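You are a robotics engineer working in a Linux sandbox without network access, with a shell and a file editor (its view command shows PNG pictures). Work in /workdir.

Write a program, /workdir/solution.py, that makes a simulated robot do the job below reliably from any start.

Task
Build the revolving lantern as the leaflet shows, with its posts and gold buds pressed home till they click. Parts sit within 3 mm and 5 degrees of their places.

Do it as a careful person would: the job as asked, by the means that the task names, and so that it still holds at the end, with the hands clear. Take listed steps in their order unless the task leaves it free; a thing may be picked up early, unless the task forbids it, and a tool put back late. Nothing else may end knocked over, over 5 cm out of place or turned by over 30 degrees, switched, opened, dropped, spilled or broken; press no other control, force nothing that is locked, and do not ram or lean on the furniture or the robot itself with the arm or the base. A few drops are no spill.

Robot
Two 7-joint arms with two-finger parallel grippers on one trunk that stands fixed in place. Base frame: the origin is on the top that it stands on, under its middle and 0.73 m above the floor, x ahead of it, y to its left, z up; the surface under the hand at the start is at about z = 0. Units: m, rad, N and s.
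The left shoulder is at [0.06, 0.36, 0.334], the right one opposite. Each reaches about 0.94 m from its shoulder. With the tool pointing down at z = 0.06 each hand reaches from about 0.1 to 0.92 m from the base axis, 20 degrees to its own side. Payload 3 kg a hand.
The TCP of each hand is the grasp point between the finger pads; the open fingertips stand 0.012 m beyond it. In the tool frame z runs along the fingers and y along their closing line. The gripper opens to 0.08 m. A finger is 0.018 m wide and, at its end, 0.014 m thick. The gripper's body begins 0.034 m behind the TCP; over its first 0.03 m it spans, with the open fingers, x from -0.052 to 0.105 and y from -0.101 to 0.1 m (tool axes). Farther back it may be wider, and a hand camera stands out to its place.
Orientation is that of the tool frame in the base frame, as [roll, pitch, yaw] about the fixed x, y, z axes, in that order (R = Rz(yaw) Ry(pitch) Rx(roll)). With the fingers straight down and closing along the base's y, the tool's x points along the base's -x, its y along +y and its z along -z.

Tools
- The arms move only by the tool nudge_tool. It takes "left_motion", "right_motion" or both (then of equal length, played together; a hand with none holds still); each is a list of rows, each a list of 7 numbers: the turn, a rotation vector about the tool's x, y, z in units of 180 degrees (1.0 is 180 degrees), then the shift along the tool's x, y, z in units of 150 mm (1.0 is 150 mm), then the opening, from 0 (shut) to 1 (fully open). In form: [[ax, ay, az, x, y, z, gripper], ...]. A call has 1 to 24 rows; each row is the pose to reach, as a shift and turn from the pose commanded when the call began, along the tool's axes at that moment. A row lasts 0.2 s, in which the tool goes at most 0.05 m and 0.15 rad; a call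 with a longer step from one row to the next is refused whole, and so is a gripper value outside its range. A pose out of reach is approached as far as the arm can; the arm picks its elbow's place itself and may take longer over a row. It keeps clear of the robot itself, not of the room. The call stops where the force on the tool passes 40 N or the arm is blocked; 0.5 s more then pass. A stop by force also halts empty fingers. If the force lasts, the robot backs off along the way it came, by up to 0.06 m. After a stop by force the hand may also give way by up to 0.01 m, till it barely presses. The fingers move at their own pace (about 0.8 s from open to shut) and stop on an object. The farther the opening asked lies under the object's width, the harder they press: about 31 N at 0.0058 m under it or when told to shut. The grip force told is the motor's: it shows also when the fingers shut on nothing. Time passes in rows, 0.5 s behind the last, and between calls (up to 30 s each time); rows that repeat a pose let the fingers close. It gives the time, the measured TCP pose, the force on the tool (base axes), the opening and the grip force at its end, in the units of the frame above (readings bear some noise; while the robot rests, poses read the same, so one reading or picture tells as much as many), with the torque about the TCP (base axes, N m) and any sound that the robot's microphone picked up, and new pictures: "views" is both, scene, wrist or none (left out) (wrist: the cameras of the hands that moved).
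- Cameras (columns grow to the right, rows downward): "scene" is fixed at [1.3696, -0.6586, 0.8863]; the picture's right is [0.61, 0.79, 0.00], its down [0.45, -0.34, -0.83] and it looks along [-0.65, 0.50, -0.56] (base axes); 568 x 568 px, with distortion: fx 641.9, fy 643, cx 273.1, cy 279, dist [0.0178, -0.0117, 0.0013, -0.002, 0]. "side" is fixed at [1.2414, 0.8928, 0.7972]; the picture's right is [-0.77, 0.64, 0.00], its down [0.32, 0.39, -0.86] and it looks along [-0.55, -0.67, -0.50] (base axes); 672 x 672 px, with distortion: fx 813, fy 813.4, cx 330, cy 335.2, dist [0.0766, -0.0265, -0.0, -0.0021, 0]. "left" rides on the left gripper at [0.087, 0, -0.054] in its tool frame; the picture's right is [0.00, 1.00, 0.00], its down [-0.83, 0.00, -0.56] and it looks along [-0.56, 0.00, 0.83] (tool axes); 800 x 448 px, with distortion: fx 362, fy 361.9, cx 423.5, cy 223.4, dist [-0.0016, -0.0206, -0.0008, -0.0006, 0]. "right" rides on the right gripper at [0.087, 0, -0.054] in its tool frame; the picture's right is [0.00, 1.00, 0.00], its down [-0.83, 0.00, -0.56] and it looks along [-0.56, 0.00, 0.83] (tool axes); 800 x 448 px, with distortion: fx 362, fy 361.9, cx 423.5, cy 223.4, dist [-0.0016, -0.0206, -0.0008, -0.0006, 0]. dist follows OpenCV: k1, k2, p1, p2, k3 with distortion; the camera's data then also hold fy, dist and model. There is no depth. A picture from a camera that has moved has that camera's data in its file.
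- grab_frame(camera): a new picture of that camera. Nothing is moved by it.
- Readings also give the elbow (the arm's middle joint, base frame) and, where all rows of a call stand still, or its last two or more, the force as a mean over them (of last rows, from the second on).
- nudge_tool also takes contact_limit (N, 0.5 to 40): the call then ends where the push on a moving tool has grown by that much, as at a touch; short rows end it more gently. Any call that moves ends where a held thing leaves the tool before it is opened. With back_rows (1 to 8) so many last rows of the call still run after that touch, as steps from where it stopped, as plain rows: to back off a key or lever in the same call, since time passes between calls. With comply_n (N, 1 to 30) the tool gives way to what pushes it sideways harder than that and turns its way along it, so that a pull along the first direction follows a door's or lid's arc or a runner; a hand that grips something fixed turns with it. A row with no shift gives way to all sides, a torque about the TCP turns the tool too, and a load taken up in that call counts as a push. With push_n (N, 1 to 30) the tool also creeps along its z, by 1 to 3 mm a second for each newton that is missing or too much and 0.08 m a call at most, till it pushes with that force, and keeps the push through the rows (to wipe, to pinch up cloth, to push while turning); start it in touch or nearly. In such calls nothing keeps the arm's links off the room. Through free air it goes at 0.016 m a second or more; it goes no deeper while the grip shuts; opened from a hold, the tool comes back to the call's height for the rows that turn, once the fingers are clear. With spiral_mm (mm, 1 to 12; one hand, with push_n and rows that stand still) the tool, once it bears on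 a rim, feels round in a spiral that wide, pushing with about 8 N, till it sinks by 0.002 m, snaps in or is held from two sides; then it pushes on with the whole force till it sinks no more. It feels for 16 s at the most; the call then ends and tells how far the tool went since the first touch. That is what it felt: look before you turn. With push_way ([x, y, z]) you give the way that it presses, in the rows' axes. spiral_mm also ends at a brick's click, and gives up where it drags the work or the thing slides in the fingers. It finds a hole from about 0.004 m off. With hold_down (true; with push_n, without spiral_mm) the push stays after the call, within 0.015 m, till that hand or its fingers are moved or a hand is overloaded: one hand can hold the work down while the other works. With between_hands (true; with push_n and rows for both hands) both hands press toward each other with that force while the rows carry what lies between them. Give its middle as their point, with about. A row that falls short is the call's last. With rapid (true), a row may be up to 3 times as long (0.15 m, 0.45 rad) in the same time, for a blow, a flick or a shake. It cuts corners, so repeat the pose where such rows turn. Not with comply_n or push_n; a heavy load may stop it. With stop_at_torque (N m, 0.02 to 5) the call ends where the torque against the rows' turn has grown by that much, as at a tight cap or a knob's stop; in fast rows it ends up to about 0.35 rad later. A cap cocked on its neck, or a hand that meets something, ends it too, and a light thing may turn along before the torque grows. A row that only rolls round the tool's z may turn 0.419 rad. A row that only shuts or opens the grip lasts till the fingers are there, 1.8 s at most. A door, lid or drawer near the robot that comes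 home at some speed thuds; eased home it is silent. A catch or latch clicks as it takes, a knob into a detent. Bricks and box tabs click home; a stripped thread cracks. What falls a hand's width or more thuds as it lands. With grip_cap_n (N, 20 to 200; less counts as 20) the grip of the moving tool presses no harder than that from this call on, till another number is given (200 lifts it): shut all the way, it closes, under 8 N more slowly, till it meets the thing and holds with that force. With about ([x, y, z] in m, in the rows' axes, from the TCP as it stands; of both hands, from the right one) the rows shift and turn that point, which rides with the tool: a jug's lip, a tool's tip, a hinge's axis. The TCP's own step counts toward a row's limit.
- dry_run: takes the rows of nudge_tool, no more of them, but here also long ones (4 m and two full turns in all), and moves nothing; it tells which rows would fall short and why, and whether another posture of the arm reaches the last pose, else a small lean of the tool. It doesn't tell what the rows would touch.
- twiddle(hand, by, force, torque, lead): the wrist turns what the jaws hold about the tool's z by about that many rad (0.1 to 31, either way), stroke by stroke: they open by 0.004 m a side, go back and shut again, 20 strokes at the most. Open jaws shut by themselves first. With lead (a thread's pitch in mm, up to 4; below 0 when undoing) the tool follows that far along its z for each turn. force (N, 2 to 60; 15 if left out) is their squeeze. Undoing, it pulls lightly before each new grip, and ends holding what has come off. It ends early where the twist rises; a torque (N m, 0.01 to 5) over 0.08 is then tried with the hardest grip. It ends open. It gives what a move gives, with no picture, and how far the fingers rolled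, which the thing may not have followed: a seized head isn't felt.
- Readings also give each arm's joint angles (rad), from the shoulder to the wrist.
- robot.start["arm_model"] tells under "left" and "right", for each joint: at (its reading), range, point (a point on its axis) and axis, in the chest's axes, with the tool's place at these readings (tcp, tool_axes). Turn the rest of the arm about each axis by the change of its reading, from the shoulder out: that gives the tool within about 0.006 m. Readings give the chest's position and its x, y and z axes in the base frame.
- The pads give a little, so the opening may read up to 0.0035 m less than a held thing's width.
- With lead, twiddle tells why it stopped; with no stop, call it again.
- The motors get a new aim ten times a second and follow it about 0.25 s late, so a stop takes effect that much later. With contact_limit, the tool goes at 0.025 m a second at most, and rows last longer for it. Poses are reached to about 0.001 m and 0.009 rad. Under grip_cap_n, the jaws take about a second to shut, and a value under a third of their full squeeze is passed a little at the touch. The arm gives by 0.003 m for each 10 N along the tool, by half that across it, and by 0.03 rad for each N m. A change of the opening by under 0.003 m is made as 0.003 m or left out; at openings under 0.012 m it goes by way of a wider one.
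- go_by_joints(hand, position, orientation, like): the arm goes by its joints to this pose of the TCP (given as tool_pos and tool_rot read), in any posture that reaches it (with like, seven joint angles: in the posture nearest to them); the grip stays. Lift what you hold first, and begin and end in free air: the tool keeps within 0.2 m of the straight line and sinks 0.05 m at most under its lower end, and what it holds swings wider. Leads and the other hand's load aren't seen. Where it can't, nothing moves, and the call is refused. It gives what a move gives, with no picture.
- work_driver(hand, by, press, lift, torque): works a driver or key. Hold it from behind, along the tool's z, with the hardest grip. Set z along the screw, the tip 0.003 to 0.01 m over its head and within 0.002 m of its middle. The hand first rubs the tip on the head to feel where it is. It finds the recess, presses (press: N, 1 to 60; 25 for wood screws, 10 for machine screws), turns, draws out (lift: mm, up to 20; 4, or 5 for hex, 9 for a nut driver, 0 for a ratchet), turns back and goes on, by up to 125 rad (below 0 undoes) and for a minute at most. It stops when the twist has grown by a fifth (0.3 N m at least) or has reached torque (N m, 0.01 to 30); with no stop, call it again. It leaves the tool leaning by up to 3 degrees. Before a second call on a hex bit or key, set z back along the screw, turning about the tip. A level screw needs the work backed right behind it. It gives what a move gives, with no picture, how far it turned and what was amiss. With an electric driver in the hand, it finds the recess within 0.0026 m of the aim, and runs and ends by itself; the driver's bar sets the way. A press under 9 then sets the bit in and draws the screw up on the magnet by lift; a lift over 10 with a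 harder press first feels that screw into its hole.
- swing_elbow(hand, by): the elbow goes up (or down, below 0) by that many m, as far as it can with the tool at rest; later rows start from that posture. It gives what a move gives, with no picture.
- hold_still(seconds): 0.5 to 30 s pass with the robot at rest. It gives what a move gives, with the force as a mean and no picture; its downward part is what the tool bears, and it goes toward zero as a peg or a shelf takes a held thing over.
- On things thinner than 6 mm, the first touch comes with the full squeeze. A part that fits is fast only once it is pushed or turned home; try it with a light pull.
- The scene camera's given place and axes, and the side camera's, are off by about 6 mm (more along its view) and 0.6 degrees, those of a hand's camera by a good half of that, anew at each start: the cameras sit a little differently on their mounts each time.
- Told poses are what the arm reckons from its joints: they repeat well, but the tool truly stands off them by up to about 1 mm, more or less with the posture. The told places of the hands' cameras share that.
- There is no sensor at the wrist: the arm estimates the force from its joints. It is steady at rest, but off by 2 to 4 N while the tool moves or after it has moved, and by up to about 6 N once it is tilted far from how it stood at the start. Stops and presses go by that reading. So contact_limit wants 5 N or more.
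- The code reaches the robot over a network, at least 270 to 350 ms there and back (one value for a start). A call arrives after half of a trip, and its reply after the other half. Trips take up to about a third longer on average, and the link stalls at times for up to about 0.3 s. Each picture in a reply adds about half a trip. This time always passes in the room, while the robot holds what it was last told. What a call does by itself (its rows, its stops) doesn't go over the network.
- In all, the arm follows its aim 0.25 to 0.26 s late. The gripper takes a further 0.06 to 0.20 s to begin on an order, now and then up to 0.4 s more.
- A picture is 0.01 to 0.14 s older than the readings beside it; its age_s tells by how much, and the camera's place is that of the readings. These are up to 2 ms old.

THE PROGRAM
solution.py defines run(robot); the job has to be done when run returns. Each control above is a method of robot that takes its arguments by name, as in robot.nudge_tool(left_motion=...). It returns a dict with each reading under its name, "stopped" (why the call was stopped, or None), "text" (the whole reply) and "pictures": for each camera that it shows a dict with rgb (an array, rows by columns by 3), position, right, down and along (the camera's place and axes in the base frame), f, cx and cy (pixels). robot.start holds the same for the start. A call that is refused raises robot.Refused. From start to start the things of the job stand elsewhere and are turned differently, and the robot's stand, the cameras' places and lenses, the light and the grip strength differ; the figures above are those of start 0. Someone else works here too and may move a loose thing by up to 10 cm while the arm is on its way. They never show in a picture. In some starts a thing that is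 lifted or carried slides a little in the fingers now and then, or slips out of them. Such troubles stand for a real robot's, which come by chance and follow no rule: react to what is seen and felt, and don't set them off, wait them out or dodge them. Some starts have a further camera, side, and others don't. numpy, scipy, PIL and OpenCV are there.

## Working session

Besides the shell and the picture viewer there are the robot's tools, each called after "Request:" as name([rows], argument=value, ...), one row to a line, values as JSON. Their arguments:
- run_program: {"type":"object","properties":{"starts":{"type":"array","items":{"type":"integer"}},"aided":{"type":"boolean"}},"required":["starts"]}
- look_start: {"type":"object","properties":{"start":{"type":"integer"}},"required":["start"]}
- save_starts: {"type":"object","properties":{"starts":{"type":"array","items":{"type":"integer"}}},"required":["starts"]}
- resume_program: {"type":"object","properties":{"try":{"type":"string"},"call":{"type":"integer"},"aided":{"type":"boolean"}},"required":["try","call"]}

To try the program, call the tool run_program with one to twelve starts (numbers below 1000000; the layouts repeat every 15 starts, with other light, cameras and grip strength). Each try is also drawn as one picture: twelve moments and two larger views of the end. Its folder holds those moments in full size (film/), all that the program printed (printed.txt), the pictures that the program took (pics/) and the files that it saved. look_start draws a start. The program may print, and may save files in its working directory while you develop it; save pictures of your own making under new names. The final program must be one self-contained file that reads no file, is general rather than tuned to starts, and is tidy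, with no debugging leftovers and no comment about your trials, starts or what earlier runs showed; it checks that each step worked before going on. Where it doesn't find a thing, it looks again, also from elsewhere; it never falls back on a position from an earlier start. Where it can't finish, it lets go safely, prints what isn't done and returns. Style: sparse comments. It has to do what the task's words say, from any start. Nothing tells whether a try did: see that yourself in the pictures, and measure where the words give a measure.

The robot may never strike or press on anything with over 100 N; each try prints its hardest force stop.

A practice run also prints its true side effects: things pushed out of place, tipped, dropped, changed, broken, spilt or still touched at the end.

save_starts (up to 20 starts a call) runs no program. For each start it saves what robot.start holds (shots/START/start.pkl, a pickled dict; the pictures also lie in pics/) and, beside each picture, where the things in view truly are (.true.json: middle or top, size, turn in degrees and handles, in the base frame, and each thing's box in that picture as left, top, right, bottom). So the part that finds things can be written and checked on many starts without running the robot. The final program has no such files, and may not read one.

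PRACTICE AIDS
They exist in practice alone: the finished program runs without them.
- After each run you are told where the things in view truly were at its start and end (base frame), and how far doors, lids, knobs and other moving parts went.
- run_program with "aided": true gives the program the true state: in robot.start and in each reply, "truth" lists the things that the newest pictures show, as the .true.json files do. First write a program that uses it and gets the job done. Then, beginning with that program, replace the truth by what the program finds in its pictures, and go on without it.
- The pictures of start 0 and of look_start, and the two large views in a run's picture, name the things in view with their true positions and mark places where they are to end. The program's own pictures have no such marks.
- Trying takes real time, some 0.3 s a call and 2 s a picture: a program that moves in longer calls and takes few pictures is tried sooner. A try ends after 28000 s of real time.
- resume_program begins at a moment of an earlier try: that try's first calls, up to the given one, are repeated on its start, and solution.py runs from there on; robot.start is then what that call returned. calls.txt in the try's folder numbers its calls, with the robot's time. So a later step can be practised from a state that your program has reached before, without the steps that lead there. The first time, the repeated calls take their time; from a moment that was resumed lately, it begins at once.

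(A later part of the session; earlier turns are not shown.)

```bash
cd /workdir; mkdir -p dev; cat > dev/mont.py <<'E'
import cv2,numpy as np,sys
def mont(files,cols,size=None):
    ims=[cv2.imread(f) if isinstance(f,str) else f for f in files]
    if size: ims=[cv2.resize(i,size,interpolation=cv2.INTER_AREA if i.shape[1]>size[0] else cv2.INTER_CUBIC) for i in ims]
    h=max(i.shape[0] for i in ims);w=max(i.shape[1] for i in ims)
    rows=(len(ims)+cols-1)//cols
    o=np.zeros((rows*h,cols*w,3),np.uint8)
    for k,i in enumerate(ims):
        o[k//cols*h:k//cols*h+i.shape[0],k%cols*w:k%cols*w+i.shape[1]]=i
    return o
if __name__=='__main__':
    cv2.imwrite(sys.argv[1],mont(sys.argv[3:],int(sys.argv[2])))
E
python3 dev/mont.py dev/a.png 3 shots/{0,1,2,3,4,5}/pics/000_scene.png; python3 dev/mont.py dev/b.png 3 shots/{6,7,8,9,10,11,12,13,14}/pics/000_scene.png
python3 - <<'E'
import json,pickle,glob
for s in range(15):
    th={}
    for f in glob.glob(f'shots/{s}/pics/*.true.json'):
        for t in json.load(open(f))['things']:
            th[(t['name'],tuple(t['centre']))]=t
    d=pickle.load(open(f'shots/{s}/start.pkl','rb'))
    print('==',s,d['left_tool_pos'],d['right_tool_pos'],d['chest position'])
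    for k in sorted(th): t=th[k]; print('  ',t['name'],t['centre'],t['size'],t['yaw'],t['tilt'],t['foot_top_z'],[ (a,b) for a,b in t.items() if a not in ('name','centre','size','yaw','tilt','foot_top_z','box')] or '')
E
```

```text
== 0 [0.5511, 0.2164, 0.3659] [0.5626, -0.4022, 0.3237] [0.0, -0.0001, 0.334]
   fish drum [0.659, 0.014, 0.061] [0.092, 0.092, 0.105] 60.0 12 [-0.003, 0.125] 
   gold bud [0.425, 0.111, 0.023] [0.022, 0.022, 0.03] 107.0 90 [0.009, 0.036] 
   gold bud [0.472, 0.082, 0.023] [0.022, 0.022, 0.03] -91.0 90 [0.009, 0.036] 
   gold bud [0.51, 0.152, 0.023] [0.022, 0.022, 0.03] -105.0 90 [0.009, 0.036] 
   gold bud [0.651, 0.223, 0.011] [0.022, 0.022, 0.03] -154.0 90 [-0.003, 0.024] 
   lantern post [0.55, -0.42, 0.102] [0.016, 0.016, 0.176] 90.0 0 [0.014, 0.19] 
   lantern post [0.55, -0.365, 0.102] [0.016, 0.016, 0.176] 90.0 0 [0.014, 0.19] 
   lantern post [0.55, -0.31, 0.102] [0.016, 0.016, 0.176] 90.0 0 [0.014, 0.19] 
   lantern post [0.55, -0.255, 0.102] [0.016, 0.016, 0.176] 90.0 0 [0.014, 0.19] 
   lantern top frame [0.517, 0.361, 0.029] [0.164, 0.164, 0.034] -104.0 0 [0.012, 0.046] 
   lime [0.42, -0.73, 0.111] [0.04, 0.04, 0.041] 100.0 0 [0.09, 0.131] 
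   pink screen [0.41, -0.362, 0.086] [0.127, 0.004, 0.14] -180.0 2 [0.016, 0.156] 
   pink screen [0.41, -0.252, 0.086] [0.127, 0.004, 0.14] -180.0 2 [0.016, 0.156] 
   pivot lamp [0.437, -0.207, 0.068] [0.036, 0.036, 0.112] 63.0 0 [0.012, 0.124] 
   yellow screen [0.41, -0.417, 0.086] [0.127, 0.004, 0.14] -180.0 2 [0.016, 0.156] 
   yellow screen [0.41, -0.307, 0.086] [0.127, 0.004, 0.14] -180.0 2 [0.016, 0.156] 
== 1 [0.4899, 0.2637, 0.2647] [0.5288, -0.2023, 0.3509] [0.0001, -0.0001, 0.3338]
   fish drum [0.454, 0.211, 0.065] [0.092, 0.092, 0.105] -170.0 0 [0.012, 0.117] 
   gold bud [0.334, 0.272, 0.023] [0.022, 0.022, 0.03] 153.0 90 [0.009, 0.036] 
   gold bud [0.529, 0.452, 0.023] [0.022, 0.022, 0.03] -40.0 90 [0.009, 0.036] 
   gold bud [0.574, 0.301, 0.023] [0.022, 0.022, 0.03] 29.0 90 [0.009, 0.036] 
   gold bud [0.593, 0.109, 0.023] [0.022, 0.022, 0.03] 167.0 90 [0.009, 0.036] 
   lantern base [0.475, 0.055, 0.03] [0.17, 0.17, 0.036] 90.0 0 [0.012, 0.048] 
   lantern post [0.55, -0.32, 0.102] [0.016, 0.016, 0.176] 90.0 0 [0.014, 0.19] 
   lantern post [0.55, -0.265, 0.102] [0.016, 0.016, 0.176] 90.0 0 [0.014, 0.19] 
   lantern post [0.55, -0.21, 0.102] [0.016, 0.016, 0.176] 90.0 0 [0.014, 0.19] 
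   lantern post [0.55, -0.155, 0.102] [0.016, 0.016, 0.176] 90.0 0 [0.014, 0.19] 
   lantern top frame [0.42, 0.385, 0.029] [0.164, 0.164, 0.034] 90.0 0 [0.012, 0.046] 
   pink screen [0.41, -0.262, 0.086] [0.127, 0.004, 0.14] -180.0 2 [0.016, 0.156] 
   pink screen [0.41, -0.152, 0.086] [0.127, 0.004, 0.14] -180.0 2 [0.016, 0.156] 
   pivot lamp [0.613, -0.076, 0.068] [0.036, 0.036, 0.112] -132.0 0 [0.012, 0.124] 
   yellow screen [0.41, -0.317, 0.086] [0.127, 0.004, 0.14] -180.0 2 [0.016, 0.156] 
   yellow screen [0.41, -0.207, 0.086] [0.127, 0.004, 0.14] -180.0 2 [0.016, 0.156] 
== 2 [0.6301, 0.1436, 0.3314] [0.5756, -0.3839, 0.2688] [-0.0002, -0.0002, 0.3341]
   fish drum [0.631, 0.085, 0.065] [0.092, 0.092, 0.105] 14.0 0 [0.012, 0.117] 
   gold bud [0.349, -0.034, 0.023] [0.022, 0.022, 0.03] -179.0 90 [0.009, 0.036] 
   gold bud [0.459, 0.08, 0.023] [0.022, 0.022, 0.03] 5.0 90 [0.009, 0.036] 
   gold bud [0.55, 0.088, 0.023] [0.022, 0.022, 0.03] -16.0 90 [0.009, 0.036] 
   gold bud [0.631, -0.113, 0.023] [0.022, 0.022, 0.03] 162.0 88 [0.009, 0.037] 
   lantern base [0.475, -0.045, 0.03] [0.17, 0.17, 0.036] 90.0 0 [0.012, 0.048] 
   lantern post [0.55, -0.42, 0.102] [0.016, 0.016, 0.176] 90.0 0 [0.014, 0.19] 
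   lantern post [0.55, -0.365, 0.102] [0.016, 0.016, 0.176] 90.0 0 [0.014, 0.19] 
   lantern post [0.55, -0.31, 0.102] [0.016, 0.016, 0.176] 90.0 0 [0.014, 0.19] 
   lantern post [0.55, -0.255, 0.102] [0.016, 0.016, 0.176] 90.0 0 [0.014, 0.19] 
   lantern top frame [0.43, 0.249, 0.029] [0.164, 0.164, 0.034] -172.0 0 [0.012, 0.046] 
   pink screen [0.41, -0.362, 0.086] [0.127, 0.004, 0.14] -180.0 2 [0.016, 0.156] 
   pink screen [0.41, -0.252, 0.086] [0.127, 0.004, 0.14] -180.0 2 [0.016, 0.156] 
   pivot lamp [0.374, -0.166, 0.068] [0.036, 0.036, 0.112] 173.0 0 [0.012, 0.124] 
   yellow screen [0.41, -0.417, 0.086] [0.127, 0.004, 0.14] -180.0 2 [0.016, 0.156] 
   yellow screen [0.41, -0.307, 0.086] [0.127, 0.004, 0.14] -180.0 2 [0.016, 0.156] 
== 3 [0.56, 0.268, 0.2869] [0.5853, -0.2692, 0.3438] [-0.0002, 0.0, 0.3341]
   fish drum [0.416, 0.218, 0.065] [0.092, 0.092, 0.105] 85.0 0 [0.012, 0.117] 
   gold bud [0.549, 0.223, 0.023] [0.022, 0.022, 0.03] -64.0 90 [0.009, 0.036] 
   gold bud [0.592, 0.264, 0.023] [0.022, 0.022, 0.03] -50.0 90 [0.009, 0.036] 
   gold bud [0.597, 0.105, 0.023] [0.022, 0.022, 0.03] 169.0 90 [0.009, 0.036] 
   gold bud [0.603, 0.339, 0.023] [0.022, 0.022, 0.03] -110.0 90 [0.009, 0.036] 
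   lantern base [0.475, 0.055, 0.03] [0.17, 0.17, 0.036] 90.0 0 [0.012, 0.048] 
   lantern post [0.55, -0.32, 0.102] [0.016, 0.016, 0.176] 90.0 0 [0.014, 0.19] 
   lantern post [0.55, -0.265, 0.102] [0.016, 0.016, 0.176] 90.0 0 [0.014, 0.19] 
   lantern post [0.55, -0.21, 0.102] [0.016, 0.016, 0.176] 90.0 0 [0.014, 0.19] 
   lantern post [0.55, -0.155, 0.102] [0.016, 0.016, 0.176] 90.0 0 [0.014, 0.19] 
   lantern top frame [0.42, 0.385, 0.029] [0.164, 0.164, 0.034] 90.0 0 [0.012, 0.046] 
   pink screen [0.41, -0.262, 0.086] [0.127, 0.004, 0.14] -180.0 2 [0.016, 0.156] 
   pink screen [0.41, -0.152, 0.086] [0.127, 0.004, 0.14] -180.0 2 [0.016, 0.156] 
   pivot lamp [0.402, -0.47, 0.018] [0.036, 0.036, 0.112] -2.0 90 [-0.007, 0.043] 
   yellow screen [0.41, -0.317, 0.086] [0.127, 0.004, 0.14] -180.0 2 [0.016, 0.156] 
   yellow screen [0.41, -0.207, 0.086] [0.127, 0.004, 0.14] -180.0 2 [0.016, 0.156] 
== 4 [0.6769, 0.1408, 0.2691] [0.4188, -0.308, 0.3003] [-0.0, 0.0, 0.3339]
   fish drum [0.583, 0.112, 0.065] [0.092, 0.092, 0.105] -71.0 0 [0.012, 0.117] 
   gold bud [0.42, 0.143, 0.023] [0.022, 0.022, 0.03] -55.0 90 [0.009, 0.036] 
   gold bud [0.478, 0.067, 0.023] [0.022, 0.022, 0.03] -161.0 90 [0.009, 0.036] 
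   gold bud [0.586, 0.224, 0.023] [0.022, 0.022, 0.03] -4.0 90 [0.009, 0.036] 
   gold bud [0.649, -0.083, 0.011] [0.022, 0.022, 0.03] 41.0 90 [-0.003, 0.024] 
   lantern base [0.475, -0.045, 0.03] [0.17, 0.17, 0.036] 90.0 0 [0.012, 0.048] 
   lantern post [0.55, -0.42, 0.102] [0.016, 0.016, 0.176] 90.0 0 [0.014, 0.19] 
   lantern post [0.55, -0.365, 0.102] [0.016, 0.016, 0.176] 90.0 0 [0.014, 0.19] 
   lantern post [0.55, -0.31, 0.102] [0.016, 0.016, 0.176] 90.0 0 [0.014, 0.19] 
   lantern post [0.55, -0.255, 0.102] [0.016, 0.016, 0.176] 90.0 0 [0.014, 0.19] 
   lantern top frame [0.42, 0.285, 0.029] [0.164, 0.164, 0.034] 90.0 0 [0.012, 0.046] 
   pink screen [0.41, -0.362, 0.086] [0.127, 0.004, 0.14] -180.0 2 [0.016, 0.156] 
   pink screen [0.41, -0.252, 0.086] [0.127, 0.004, 0.14] -180.0 2 [0.016, 0.156] 
   pivot lamp [0.505, -0.575, 0.012] [0.036, 0.036, 0.112] 179.0 101 [-0.023, 0.047] 
   yellow screen [0.41, -0.417, 0.086] [0.127, 0.004, 0.14] -180.0 2 [0.016, 0.156] 
   yellow screen [0.41, -0.307, 0.086] [0.127, 0.004, 0.14] -180.0 2 [0.016, 0.156] 
== 5 [0.5063, 0.2482, 0.3433] [0.6119, -0.1711, 0.35] [-0.0001, 0.0001, 0.3339]
   fish drum [0.564, 0.216, 0.065] [0.092, 0.092, 0.105] 165.0 0 [0.012, 0.117] 
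   gold bud [0.355, 0.097, 0.023] [0.022, 0.022, 0.03] -94.0 90 [0.009, 0.036] 
   gold bud [0.588, 0.466, 0.023] [0.022, 0.022, 0.03] -66.0 90 [0.009, 0.036] 
   gold bud [0.654, 0.196, 0.011] [0.022, 0.022, 0.03] -7.0 90 [-0.003, 0.024] 
   gold bud [0.67, 0.32, 0.011] [0.022, 0.022, 0.03] 40.0 90 [-0.003, 0.024] 
   lantern base [0.475, 0.055, 0.03] [0.17, 0.17, 0.036] 90.0 0 [0.012, 0.048] 
   lantern post [0.55, -0.32, 0.102] [0.016, 0.016, 0.176] 90.0 0 [0.014, 0.19] 
   lantern post [0.55, -0.265, 0.102] [0.016, 0.016, 0.176] 90.0 0 [0.014, 0.19] 
   lantern post [0.55, -0.21, 0.102] [0.016, 0.016, 0.176] 90.0 0 [0.014, 0.19] 
   lantern post [0.55, -0.155, 0.102] [0.016, 0.016, 0.176] 90.0 0 [0.014, 0.19] 
   lantern top frame [0.42, 0.385, 0.029] [0.164, 0.164, 0.034] 90.0 0 [0.012, 0.046] 
   pink screen [0.41, -0.262, 0.086] [0.127, 0.004, 0.14] -180.0 2 [0.016, 0.156] 
   pink screen [0.41, -0.152, 0.086] [0.127, 0.004, 0.14] -180.0 2 [0.016, 0.156] 
   pivot lamp [0.552, -0.108, 0.068] [0.036, 0.036, 0.112] -10.0 0 [0.012, 0.124] 
   yellow screen [0.41, -0.317, 0.086] [0.127, 0.004, 0.14] -180.0 2 [0.016, 0.156] 
   yellow screen [0.41, -0.207, 0.086] [0.127, 0.004, 0.14] -180.0 2 [0.016, 0.156] 
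== 6 [0.4362, 0.2914, 0.3584] [0.5552, -0.0697, 0.3211] [0.0001, -0.0001, 0.3341]
   fish drum [0.418, 0.312, 0.065] [0.092, 0.092, 0.105] -87.0 0 [0.012, 0.117] 
   gold bud [0.335, 0.198, 0.024] [0.022, 0.022, 0.03] 0.0 87 [0.012, 0.036] 
   gold bud [0.515, 0.305, 0.023] [0.022, 0.022, 0.03] 159.0 90 [0.009, 0.036] 
   gold bud [0.518, 0.238, 0.023] [0.022, 0.022, 0.03] 129.0 90 [0.009, 0.036] 
   gold bud [0.593, 0.291, 0.023] [0.022, 0.022, 0.03] -139.0 90 [0.009, 0.036] 
   lantern base [0.475, 0.105, 0.03] [0.17, 0.17, 0.036] 90.0 0 [0.012, 0.048] 
   lantern post [0.55, -0.27, 0.102] [0.016, 0.016, 0.176] 90.0 0 [0.014, 0.19] 
   lantern post [0.55, -0.215, 0.102] [0.016, 0.016, 0.176] 90.0 0 [0.014, 0.19] 
   lantern post [0.55, -0.16, 0.102] [0.016, 0.016, 0.176] 90.0 0 [0.014, 0.19] 
   lantern post [0.55, -0.105, 0.102] [0.016, 0.016, 0.176] 90.0 0 [0.014, 0.19] 
   lantern top frame [0.425, 0.466, 0.029] [0.164, 0.164, 0.034] -97.0 0 [0.012, 0.046] 
   pink screen [0.41, -0.212, 0.086] [0.127, 0.004, 0.14] -180.0 2 [0.016, 0.156] 
   pink screen [0.41, -0.102, 0.086] [0.127, 0.004, 0.14] -180.0 2 [0.016, 0.156] 
   pivot lamp [0.569, 0.247, 0.068] [0.036, 0.036, 0.112] -76.0 0 [0.012, 0.124] 
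   yellow screen [0.41, -0.267, 0.086] [0.127, 0.004, 0.14] -180.0 2 [0.016, 0.156] 
   yellow screen [0.41, -0.157, 0.086] [0.127, 0.004, 0.14] -180.0 2 [0.016, 0.156] 
== 7 [0.5281, 0.1771, 0.3408] [0.569, -0.3854, 0.3176] [0.0002, -0.0001, 0.3339]
   fish drum [0.407, 0.104, 0.065] [0.092, 0.092, 0.105] -1.0 0 [0.012, 0.117] 
   gold bud [0.466, 0.179, 0.023] [0.022, 0.022, 0.03] 64.0 90 [0.009, 0.036] 
   gold bud [0.6, 0.05, 0.023] [0.022, 0.022, 0.03] 170.0 90 [0.009, 0.036] 
   gold bud [0.6, 0.148, 0.023] [0.022, 0.022, 0.03] -89.0 90 [0.009, 0.036] 
   gold bud [0.688, 0.215, 0.011] [0.022, 0.022, 0.03] 118.0 90 [-0.003, 0.024] 
   lantern base [0.475, -0.045, 0.03] [0.17, 0.17, 0.036] 90.0 0 [0.012, 0.048] 
   lantern post [0.55, -0.42, 0.102] [0.016, 0.016, 0.176] 90.0 0 [0.014, 0.19] 
   lantern post [0.55, -0.365, 0.102] [0.016, 0.016, 0.176] 90.0 0 [0.014, 0.19] 
   lantern post [0.55, -0.31, 0.102] [0.016, 0.016, 0.176] 90.0 0 [0.014, 0.19] 
   lantern post [0.55, -0.255, 0.102] [0.016, 0.016, 0.176] 90.0 0 [0.014, 0.19] 
   lantern top frame [0.427, 0.317, 0.029] [0.164, 0.164, 0.034] 163.0 0 [0.012, 0.046] 
   pink screen [0.41, -0.362, 0.086] [0.127, 0.004, 0.14] -180.0 2 [0.016, 0.156] 
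   pink screen [0.41, -0.252, 0.086] [0.127, 0.004, 0.14] -180.0 2 [0.016, 0.156] 
   pivot lamp [0.615, -0.076, 0.068] [0.036, 0.036, 0.112] 143.0 0 [0.012, 0.124] 
   yellow screen [0.41, -0.417, 0.086] [0.127, 0.004, 0.14] -180.0 2 [0.016, 0.156] 
   yellow screen [0.41, -0.307, 0.086] [0.127, 0.004, 0.14] -180.0 2 [0.016, 0.156] 
== 8 [0.6226, 0.1779, 0.3362] [0.4633, -0.2834, 0.3545] [-0.0001, 0.0, 0.334]
   fish drum [0.653, 0.204, 0.062] [0.092, 0.092, 0.105] 163.0 14 [-0.003, 0.126] 
   gold bud [0.342, 0.141, 0.023] [0.022, 0.022, 0.03] -23.0 90 [0.009, 0.036] 
   gold bud [0.446, 0.129, 0.023] [0.022, 0.022, 0.03] 85.0 90 [0.009, 0.036] 
   gold bud [0.499, 0.118, 0.023] [0.022, 0.022, 0.03] -120.0 90 [0.009, 0.036] 
   gold bud [0.658, 0.009, 0.01] [0.022, 0.022, 0.03] 5.0 110 [-0.008, 0.027] 
   lantern base [0.475, -0.045, 0.03] [0.17, 0.17, 0.036] 90.0 0 [0.012, 0.048] 
   lantern post [0.55, -0.42, 0.102] [0.016, 0.016, 0.176] 90.0 0 [0.014, 0.19] 
   lantern post [0.55, -0.365, 0.102] [0.016, 0.016, 0.176] 90.0 0 [0.014, 0.19] 
   lantern post [0.55, -0.31, 0.102] [0.016, 0.016, 0.176] 90.0 0 [0.014, 0.19] 
   lantern post [0.55, -0.255, 0.102] [0.016, 0.016, 0.176] 90.0 0 [0.014, 0.19] 
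   lantern top frame [0.436, 0.321, 0.029] [0.164, 0.164, 0.034] -97.0 0 [0.012, 0.046] 
   pink screen [0.41, -0.362, 0.086] [0.127, 0.004, 0.14] -180.0 2 [0.016, 0.156] 
   pink screen [0.41, -0.252, 0.086] [0.127, 0.004, 0.14] -180.0 2 [0.016, 0.156] 
   pivot lamp [0.617, -0.206, 0.068] [0.036, 0.036, 0.112] 68.0 0 [0.012, 0.124] 
   yellow screen [0.41, -0.417, 0.086] [0.127, 0.004, 0.14] -180.0 2 [0.016, 0.156] 
   yellow screen [0.41, -0.307, 0.086] [0.127, 0.004, 0.14] -180.0 2 [0.016, 0.156] 
== 9 [0.5784, 0.2761, 0.367] [0.5593, -0.2013, 0.2956] [-0.0001, -0.0001, 0.3341]
   fish drum [0.439, 0.277, 0.065] [0.092, 0.092, 0.105] 84.0 0 [0.012, 0.117] 
   gold bud [0.59, 0.103, 0.023] [0.022, 0.022, 0.03] 140.0 90 [0.009, 0.036] 
   gold bud [0.62, 0.316, 0.023] [0.022, 0.022, 0.03] -109.0 90 [0.009, 0.036] 
   gold bud [0.63, 0.467, 0.023] [0.022, 0.022, 0.03] 1.0 90 [0.009, 0.036] 
   gold bud [0.651, -0.068, 0.011] [0.022, 0.022, 0.03] 104.0 90 [0.0, 0.022] 
   lantern base [0.475, 0.105, 0.03] [0.17, 0.17, 0.036] 90.0 0 [0.012, 0.048] 
   lantern post [0.55, -0.27, 0.102] [0.016, 0.016, 0.176] 90.0 0 [0.014, 0.19] 
   lantern post [0.55, -0.215, 0.102] [0.016, 0.016, 0.176] 90.0 0 [0.014, 0.19] 
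   lantern post [0.55, -0.16, 0.102] [0.016, 0.016, 0.176] 90.0 0 [0.014, 0.19] 
   lantern post [0.55, -0.105, 0.102] [0.016, 0.016, 0.176] 90.0 0 [0.014, 0.19] 
   lantern top frame [0.42, 0.435, 0.029] [0.164, 0.164, 0.034] 90.0 0 [0.012, 0.046] 
   pink screen [0.41, -0.212, 0.086] [0.127, 0.004, 0.14] -180.0 2 [0.016, 0.156] 
   pink screen [0.41, -0.102, 0.086] [0.127, 0.004, 0.14] -180.0 2 [0.016, 0.156] 
   pivot lamp [0.602, -0.182, 0.068] [0.036, 0.036, 0.112] 73.0 0 [0.012, 0.124] 
   yellow screen [0.41, -0.267, 0.086] [0.127, 0.004, 0.14] -180.0 2 [0.016, 0.156] 
   yellow screen [0.41, -0.157, 0.086] [0.127, 0.004, 0.14] -180.0 2 [0.016, 0.156] 
== 10 [0.5887, 0.2544, 0.2645] [0.5889, -0.2721, 0.3355] [-0.0001, -0.0, 0.3339]
   fish drum [0.4, 0.225, 0.065] [0.092, 0.092, 0.105] 90.0 0 [0.012, 0.117] 
   gold bud [0.466, 0.31, 0.023] [0.022, 0.022, 0.03] -150.0 90 [0.009, 0.036] 
   gold bud [0.5, 0.194, 0.023] [0.022, 0.022, 0.03] -113.0 90 [0.009, 0.036] 
   gold bud [0.504, 0.262, 0.023] [0.022, 0.022, 0.03] -1.0 90 [0.009, 0.036] 
   gold bud [0.673, 0.135, 0.01] [0.022, 0.022, 0.03] -134.0 110 [-0.01, 0.03] 
   lantern base [0.475, 0.055, 0.03] [0.17, 0.17, 0.036] 90.0 0 [0.012, 0.048] 
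   lantern post [0.55, -0.32, 0.102] [0.016, 0.016, 0.176] 90.0 0 [0.014, 0.19] 
   lantern post [0.55, -0.265, 0.102] [0.016, 0.016, 0.176] 90.0 0 [0.014, 0.19] 
   lantern post [0.55, -0.21, 0.102] [0.016, 0.016, 0.176] 90.0 0 [0.014, 0.19] 
   lantern post [0.55, -0.155, 0.102] [0.016, 0.016, 0.176] 90.0 0 [0.014, 0.19] 
   lantern top frame [0.462, 0.469, 0.029] [0.164, 0.164, 0.034] 126.0 0 [0.012, 0.046] 
   pink screen [0.41, -0.262, 0.086] [0.127, 0.004, 0.14] -180.0 2 [0.016, 0.156] 
   pink screen [0.41, -0.152, 0.086] [0.127, 0.004, 0.14] -180.0 2 [0.016, 0.156] 
   pivot lamp [0.588, -0.109, 0.068] [0.036, 0.036, 0.112] 178.0 0 [0.012, 0.124] 
   yellow screen [0.41, -0.317, 0.086] [0.127, 0.004, 0.14] -180.0 2 [0.016, 0.156] 
   yellow screen [0.41, -0.207, 0.086] [0.127, 0.004, 0.14] -180.0 2 [0.016, 0.156] 
== 11 [0.6156, 0.2858, 0.2612] [0.5551, -0.2218, 0.3608] [0.0001, -0.0002, 0.3339]
   fish drum [0.383, 0.23, 0.065] [0.092, 0.092, 0.105] -179.0 0 [0.012, 0.117] 
   gold bud [0.475, 0.264, 0.023] [0.022, 0.022, 0.03] -180.0 90 [0.009, 0.036] 
   gold bud [0.605, 0.017, 0.023] [0.022, 0.022, 0.03] 47.0 90 [0.009, 0.036] 
   gold bud [0.62, 0.304, 0.023] [0.022, 0.022, 0.03] 179.0 90 [0.009, 0.036] 
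   gold bud [0.651, 0.386, 0.011] [0.022, 0.022, 0.03] -109.0 90 [-0.003, 0.024] 
   lantern base [0.475, 0.055, 0.03] [0.17, 0.17, 0.036] 90.0 0 [0.012, 0.048] 
   lantern post [0.55, -0.32, 0.102] [0.016, 0.016, 0.176] 90.0 0 [0.014, 0.19] 
   lantern post [0.55, -0.265, 0.102] [0.016, 0.016, 0.176] 90.0 0 [0.014, 0.19] 
   lantern post [0.55, -0.21, 0.102] [0.016, 0.016, 0.176] 90.0 0 [0.014, 0.19] 
   lantern post [0.55, -0.155, 0.102] [0.016, 0.016, 0.176] 90.0 0 [0.014, 0.19] 
   lantern top frame [0.42, 0.385, 0.029] [0.164, 0.164, 0.034] 90.0 0 [0.012, 0.046] 
   pink screen [0.41, -0.262, 0.086] [0.127, 0.004, 0.14] -180.0 2 [0.016, 0.156] 
   pink screen [0.41, -0.152, 0.086] [0.127, 0.004, 0.14] -180.0 2 [0.016, 0.156] 
   pivot lamp [0.355, -0.006, 0.068] [0.036, 0.036, 0.112] -6.0 0 [0.012, 0.124] 
   yellow screen [0.41, -0.317, 0.086] [0.127, 0.004, 0.14] -180.0 2 [0.016, 0.156] 
   yellow screen [0.41, -0.207, 0.086] [0.127, 0.004, 0.14] -180.0 2 [0.016, 0.156] 
== 12 [0.5915, 0.3241, 0.343] [0.6334, -0.1646, 0.3463] [-0.0, 0.0002, 0.3342]
   fish drum [0.438, 0.225, 0.065] [0.092, 0.092, 0.105] 134.0 0 [0.012, 0.117] 
   gold bud [0.605, 0.282, 0.023] [0.022, 0.022, 0.03] -141.0 90 [0.009, 0.036] 
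   gold bud [0.611, -0.004, 0.023] [0.022, 0.022, 0.03] 81.0 90 [0.009, 0.036] 
   gold bud [0.611, 0.416, 0.023] [0.022, 0.022, 0.03] 156.0 90 [0.009, 0.036] 
   gold bud [0.682, 0.157, 0.011] [0.022, 0.022, 0.03] -9.0 90 [-0.003, 0.024] 
   lantern base [0.475, 0.055, 0.03] [0.17, 0.17, 0.036] 90.0 0 [0.012, 0.048] 
   lantern post [0.55, -0.32, 0.102] [0.016, 0.016, 0.176] 90.0 0 [0.014, 0.19] 
   lantern post [0.55, -0.265, 0.102] [0.016, 0.016, 0.176] 90.0 0 [0.014, 0.19] 
   lantern post [0.55, -0.21, 0.102] [0.016, 0.016, 0.176] 90.0 0 [0.014, 0.19] 
   lantern post [0.55, -0.155, 0.102] [0.016, 0.016, 0.176] 90.0 0 [0.014, 0.19] 
   lantern top frame [0.457, 0.431, 0.029] [0.164, 0.164, 0.034] 107.0 0 [0.012, 0.046] 
   pink screen [0.41, -0.262, 0.086] [0.127, 0.004, 0.14] -180.0 2 [0.016, 0.156] 
   pink screen [0.41, -0.152, 0.086] [0.127, 0.004, 0.14] -180.0 2 [0.016, 0.156] 
   pivot lamp [0.6, -0.076, 0.068] [0.036, 0.036, 0.112] 122.0 0 [0.012, 0.124] 
   yellow screen [0.41, -0.317, 0.086] [0.127, 0.004, 0.14] -180.0 2 [0.016, 0.156] 
   yellow screen [0.41, -0.207, 0.086] [0.127, 0.004, 0.14] -180.0 2 [0.016, 0.156] 
== 13 [0.5131, 0.2451, 0.3484] [0.5669, -0.277, 0.3496] [-0.0001, -0.0001, 0.3341]
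   fish drum [0.434, 0.216, 0.065] [0.092, 0.092, 0.105] 89.0 0 [0.012, 0.117] 
   gold bud [0.294, 0.304, 0.011] [0.022, 0.022, 0.03] -82.0 90 [0.0, 0.022] 
   gold bud [0.446, 0.353, 0.023] [0.022, 0.022, 0.03] -39.0 90 [0.009, 0.036] 
   gold bud [0.614, -0.049, 0.023] [0.022, 0.022, 0.03] -2.0 90 [0.009, 0.036] 
   gold bud [0.622, 0.21, 0.023] [0.022, 0.022, 0.03] 21.0 90 [0.009, 0.036] 
   lantern base [0.475, 0.055, 0.03] [0.17, 0.17, 0.036] 90.0 0 [0.012, 0.048] 
   lantern post [0.55, -0.32, 0.102] [0.016, 0.016, 0.176] 90.0 0 [0.014, 0.19] 
   lantern post [0.55, -0.265, 0.102] [0.016, 0.016, 0.176] 90.0 0 [0.014, 0.19] 
   lantern post [0.55, -0.21, 0.102] [0.016, 0.016, 0.176] 90.0 0 [0.014, 0.19] 
   lantern post [0.55, -0.155, 0.102] [0.016, 0.016, 0.176] 90.0 0 [0.014, 0.19] 
   lantern top frame [0.601, 0.397, 0.029] [0.164, 0.164, 0.034] -176.0 0 [0.012, 0.046] 
   pink screen [0.41, -0.262, 0.086] [0.127, 0.004, 0.14] -180.0 2 [0.016, 0.156] 
   pink screen [0.41, -0.152, 0.086] [0.127, 0.004, 0.14] -180.0 2 [0.016, 0.156] 
   pivot lamp [0.6, -0.12, 0.068] [0.036, 0.036, 0.112] -48.0 0 [0.012, 0.124] 
   yellow screen [0.41, -0.317, 0.086] [0.127, 0.004, 0.14] -180.0 2 [0.016, 0.156] 
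   yellow screen [0.41, -0.207, 0.086] [0.127, 0.004, 0.14] -180.0 2 [0.016, 0.156] 
== 14 [0.617, 0.1719, 0.2715] [0.5167, -0.383, 0.3635] [0.0001, -0.0, 0.3338]
   fish drum [0.433, 0.109, 0.065] [0.092, 0.092, 0.105] -9.0 0 [0.012, 0.117] 
   gold bud [0.59, 0.278, 0.023] [0.022, 0.022, 0.03] -155.0 90 [0.009, 0.036] 
   gold bud [0.625, 0.108, 0.023] [0.022, 0.022, 0.03] 129.0 90 [0.009, 0.036] 
   gold bud [0.651, 0.18, 0.011] [0.022, 0.022, 0.03] -92.0 90 [-0.003, 0.024] 
   gold bud [0.659, 0.03, 0.015] [0.022, 0.022, 0.03] -13.0 0 [0.0, 0.03] 
   lantern base [0.475, -0.045, 0.03] [0.17, 0.17, 0.036] 90.0 0 [0.012, 0.048] 
   lantern post [0.55, -0.42, 0.102] [0.016, 0.016, 0.176] 90.0 0 [0.014, 0.19] 
   lantern post [0.55, -0.365, 0.102] [0.016, 0.016, 0.176] 90.0 0 [0.014, 0.19] 
   lantern post [0.55, -0.31, 0.102] [0.016, 0.016, 0.176] 90.0 0 [0.014, 0.19] 
   lantern post [0.55, -0.255, 0.102] [0.016, 0.016, 0.176] 90.0 0 [0.014, 0.19] 
   lantern top frame [0.465, 0.311, 0.029] [0.164, 0.164, 0.034] -95.0 0 [0.012, 0.046] 
   pink screen [0.41, -0.362, 0.086] [0.127, 0.004, 0.14] -180.0 2 [0.016, 0.156] 
   pink screen [0.41, -0.252, 0.086] [0.127, 0.004, 0.14] -180.0 2 [0.016, 0.156] 
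   pivot lamp [0.611, -0.361, 0.068] [0.036, 0.036, 0.112] 33.0 0 [0.012, 0.124] 
   yellow screen [0.41, -0.417, 0.086] [0.127, 0.004, 0.14] -180.0 2 [0.016, 0.156] 
   yellow screen [0.41, -0.307, 0.086] [0.127, 0.004, 0.14] -180.0 2 [0.016, 0.156] 
```

View /workdir/dev/a.png

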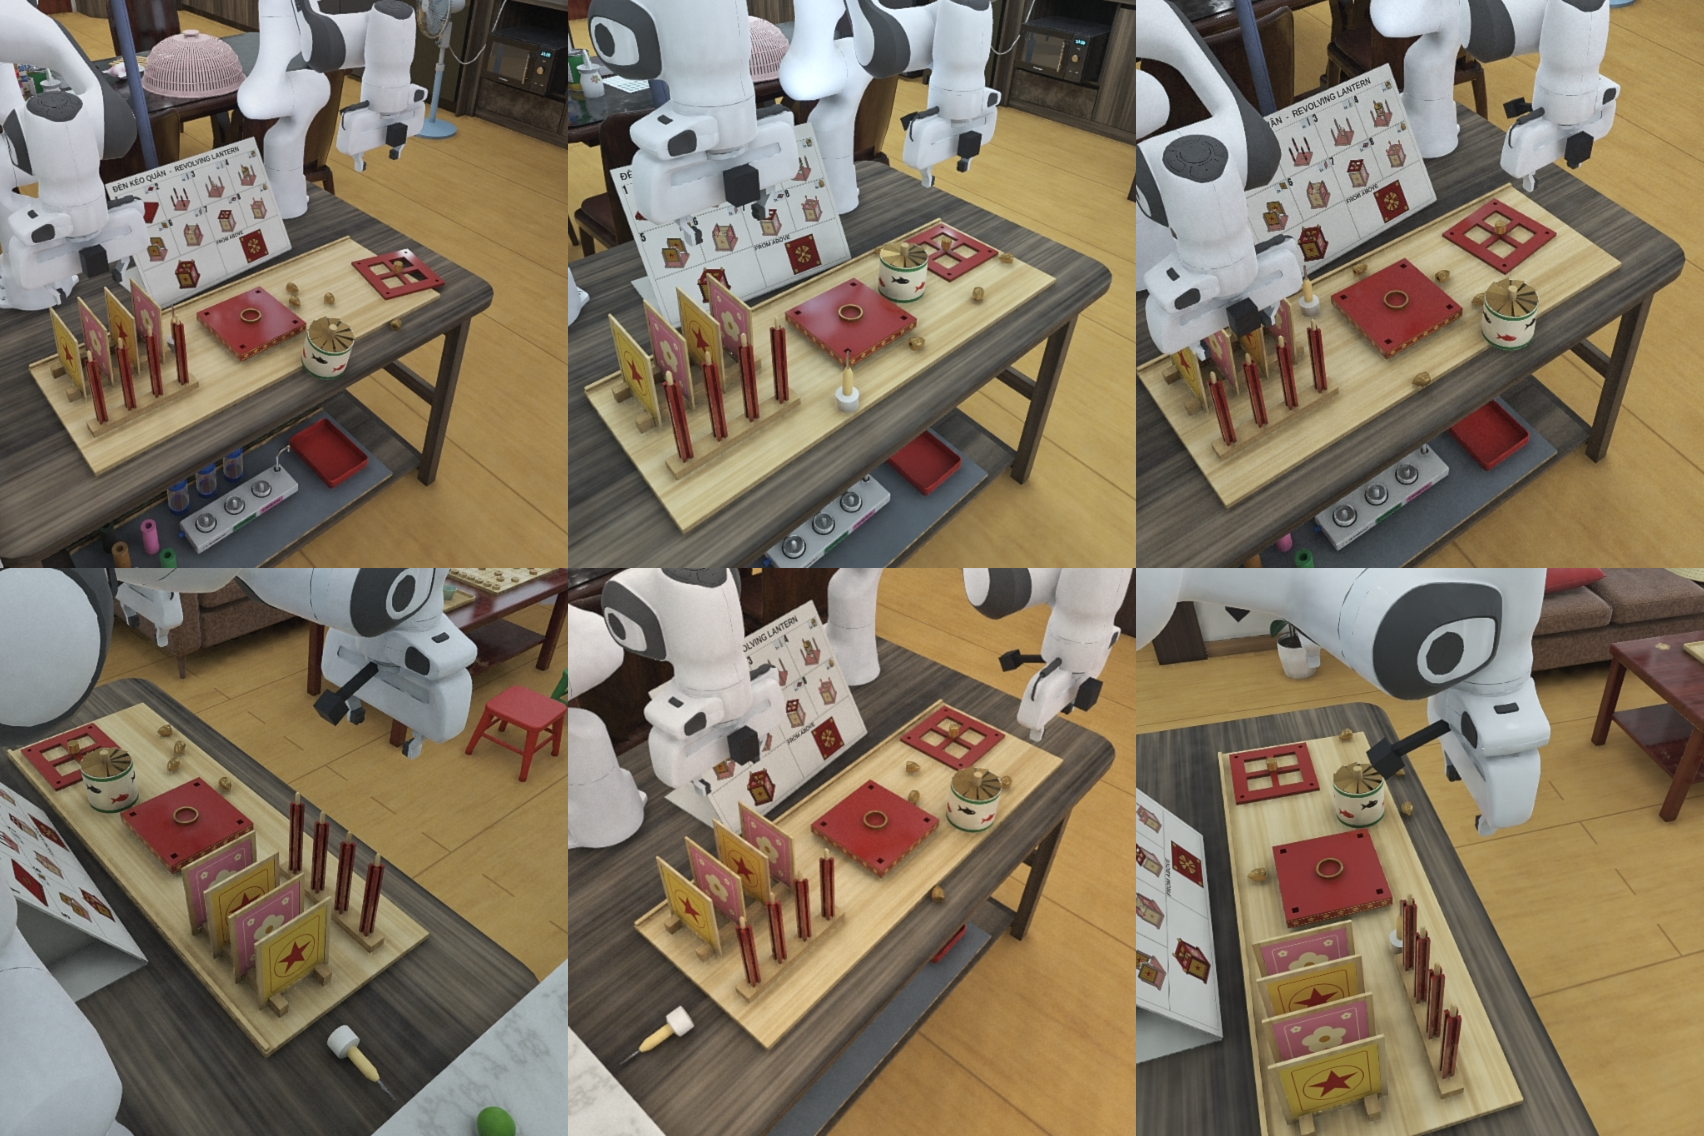

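View /workdir/dev/b.png

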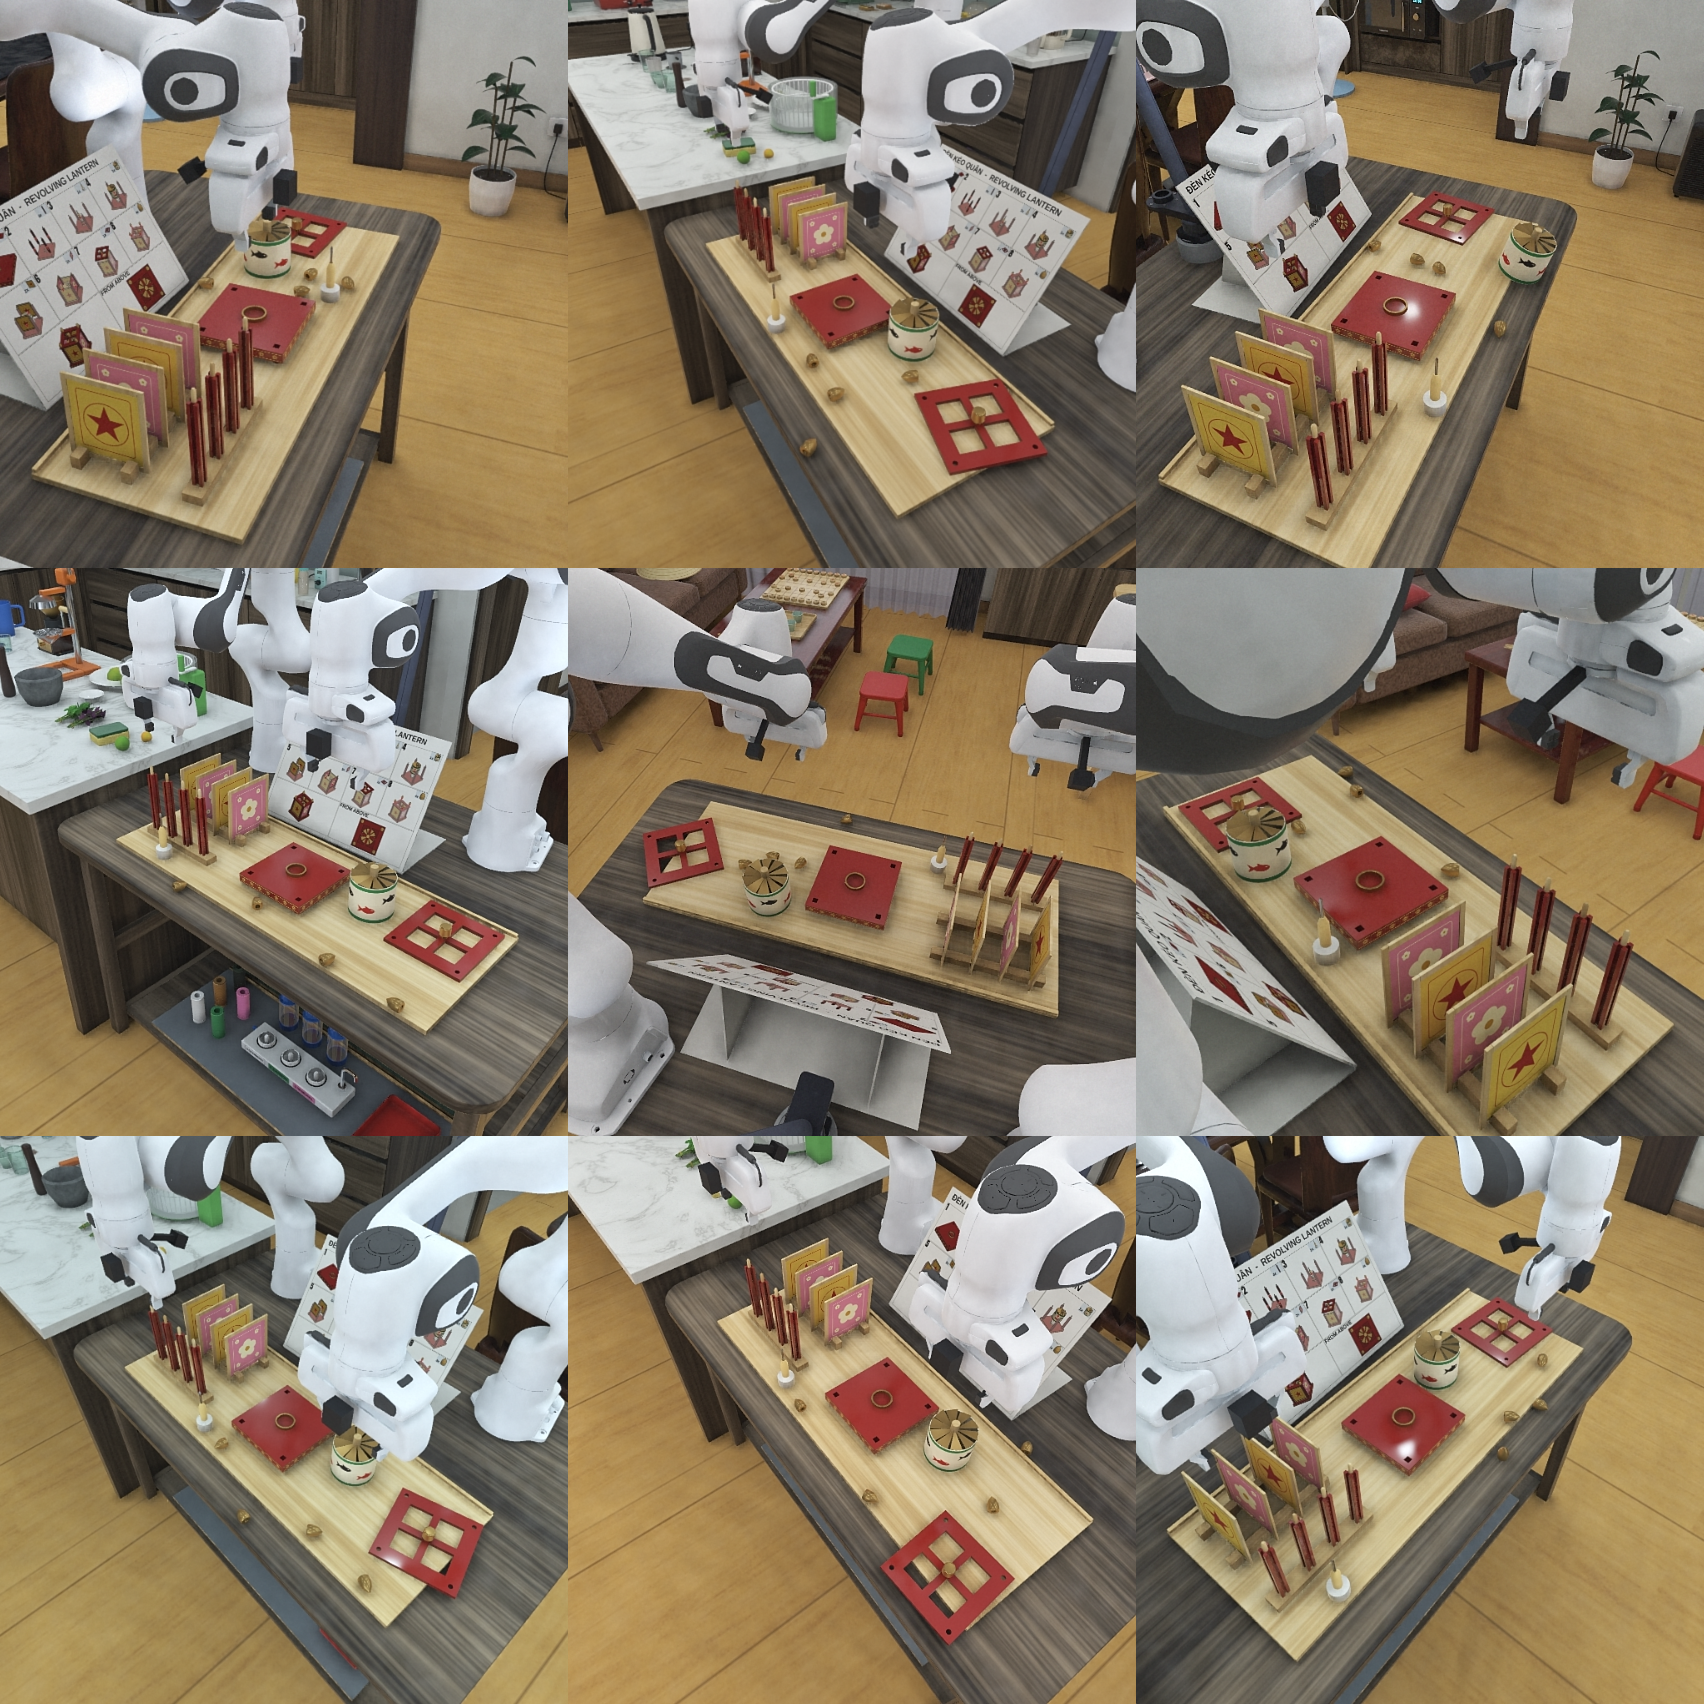

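Request:
look_start(start=1)

```text
clock: 0.0
left_tool_pos: [0.4899, 0.2637, 0.2647]
left_tool_rot: [-3.142, 0.0, -3.141]
left_wrist_force: [0.0, 0.0, 0.0]
left_moment: [0.0, 0.0, 0.0]
left_opening: 0.0801
left_grip_force: 0.0
left_joint angles: [-0.035, -0.237, 0.253, 2.513, 0.079, 0.86, 0.161]
left_elbow: [0.064, 0.3388, 0.66]
right_tool_pos: [0.5288, -0.2023, 0.3509]
right_tool_rot: [-3.142, 0.0, 3.141]
right_wrist_force: [0.0, 0.0, 0.0]
right_moment: [0.0, 0.0, 0.0]
right_opening: 0.0801
right_grip_force: 0.1
right_joint angles: [0.209, -0.173, 0.11, 2.217, 0.021, 1.098, 0.309]
right_elbow: [0.0839, -0.346, 0.6589]
chest position: [0.0001, -0.0001, 0.3338]
chest axes: [[1.0, 0.0, 0.0], [0.0, 1.0, 0.0], [0.0, 0.0, 1.0]]
pictures: runs/002_start1/pics/000_scene.png, runs/002_start1/pics/000_right.png, runs/002_start1/pics/000_left.png, runs/002_start1/pics/000_side.png
```

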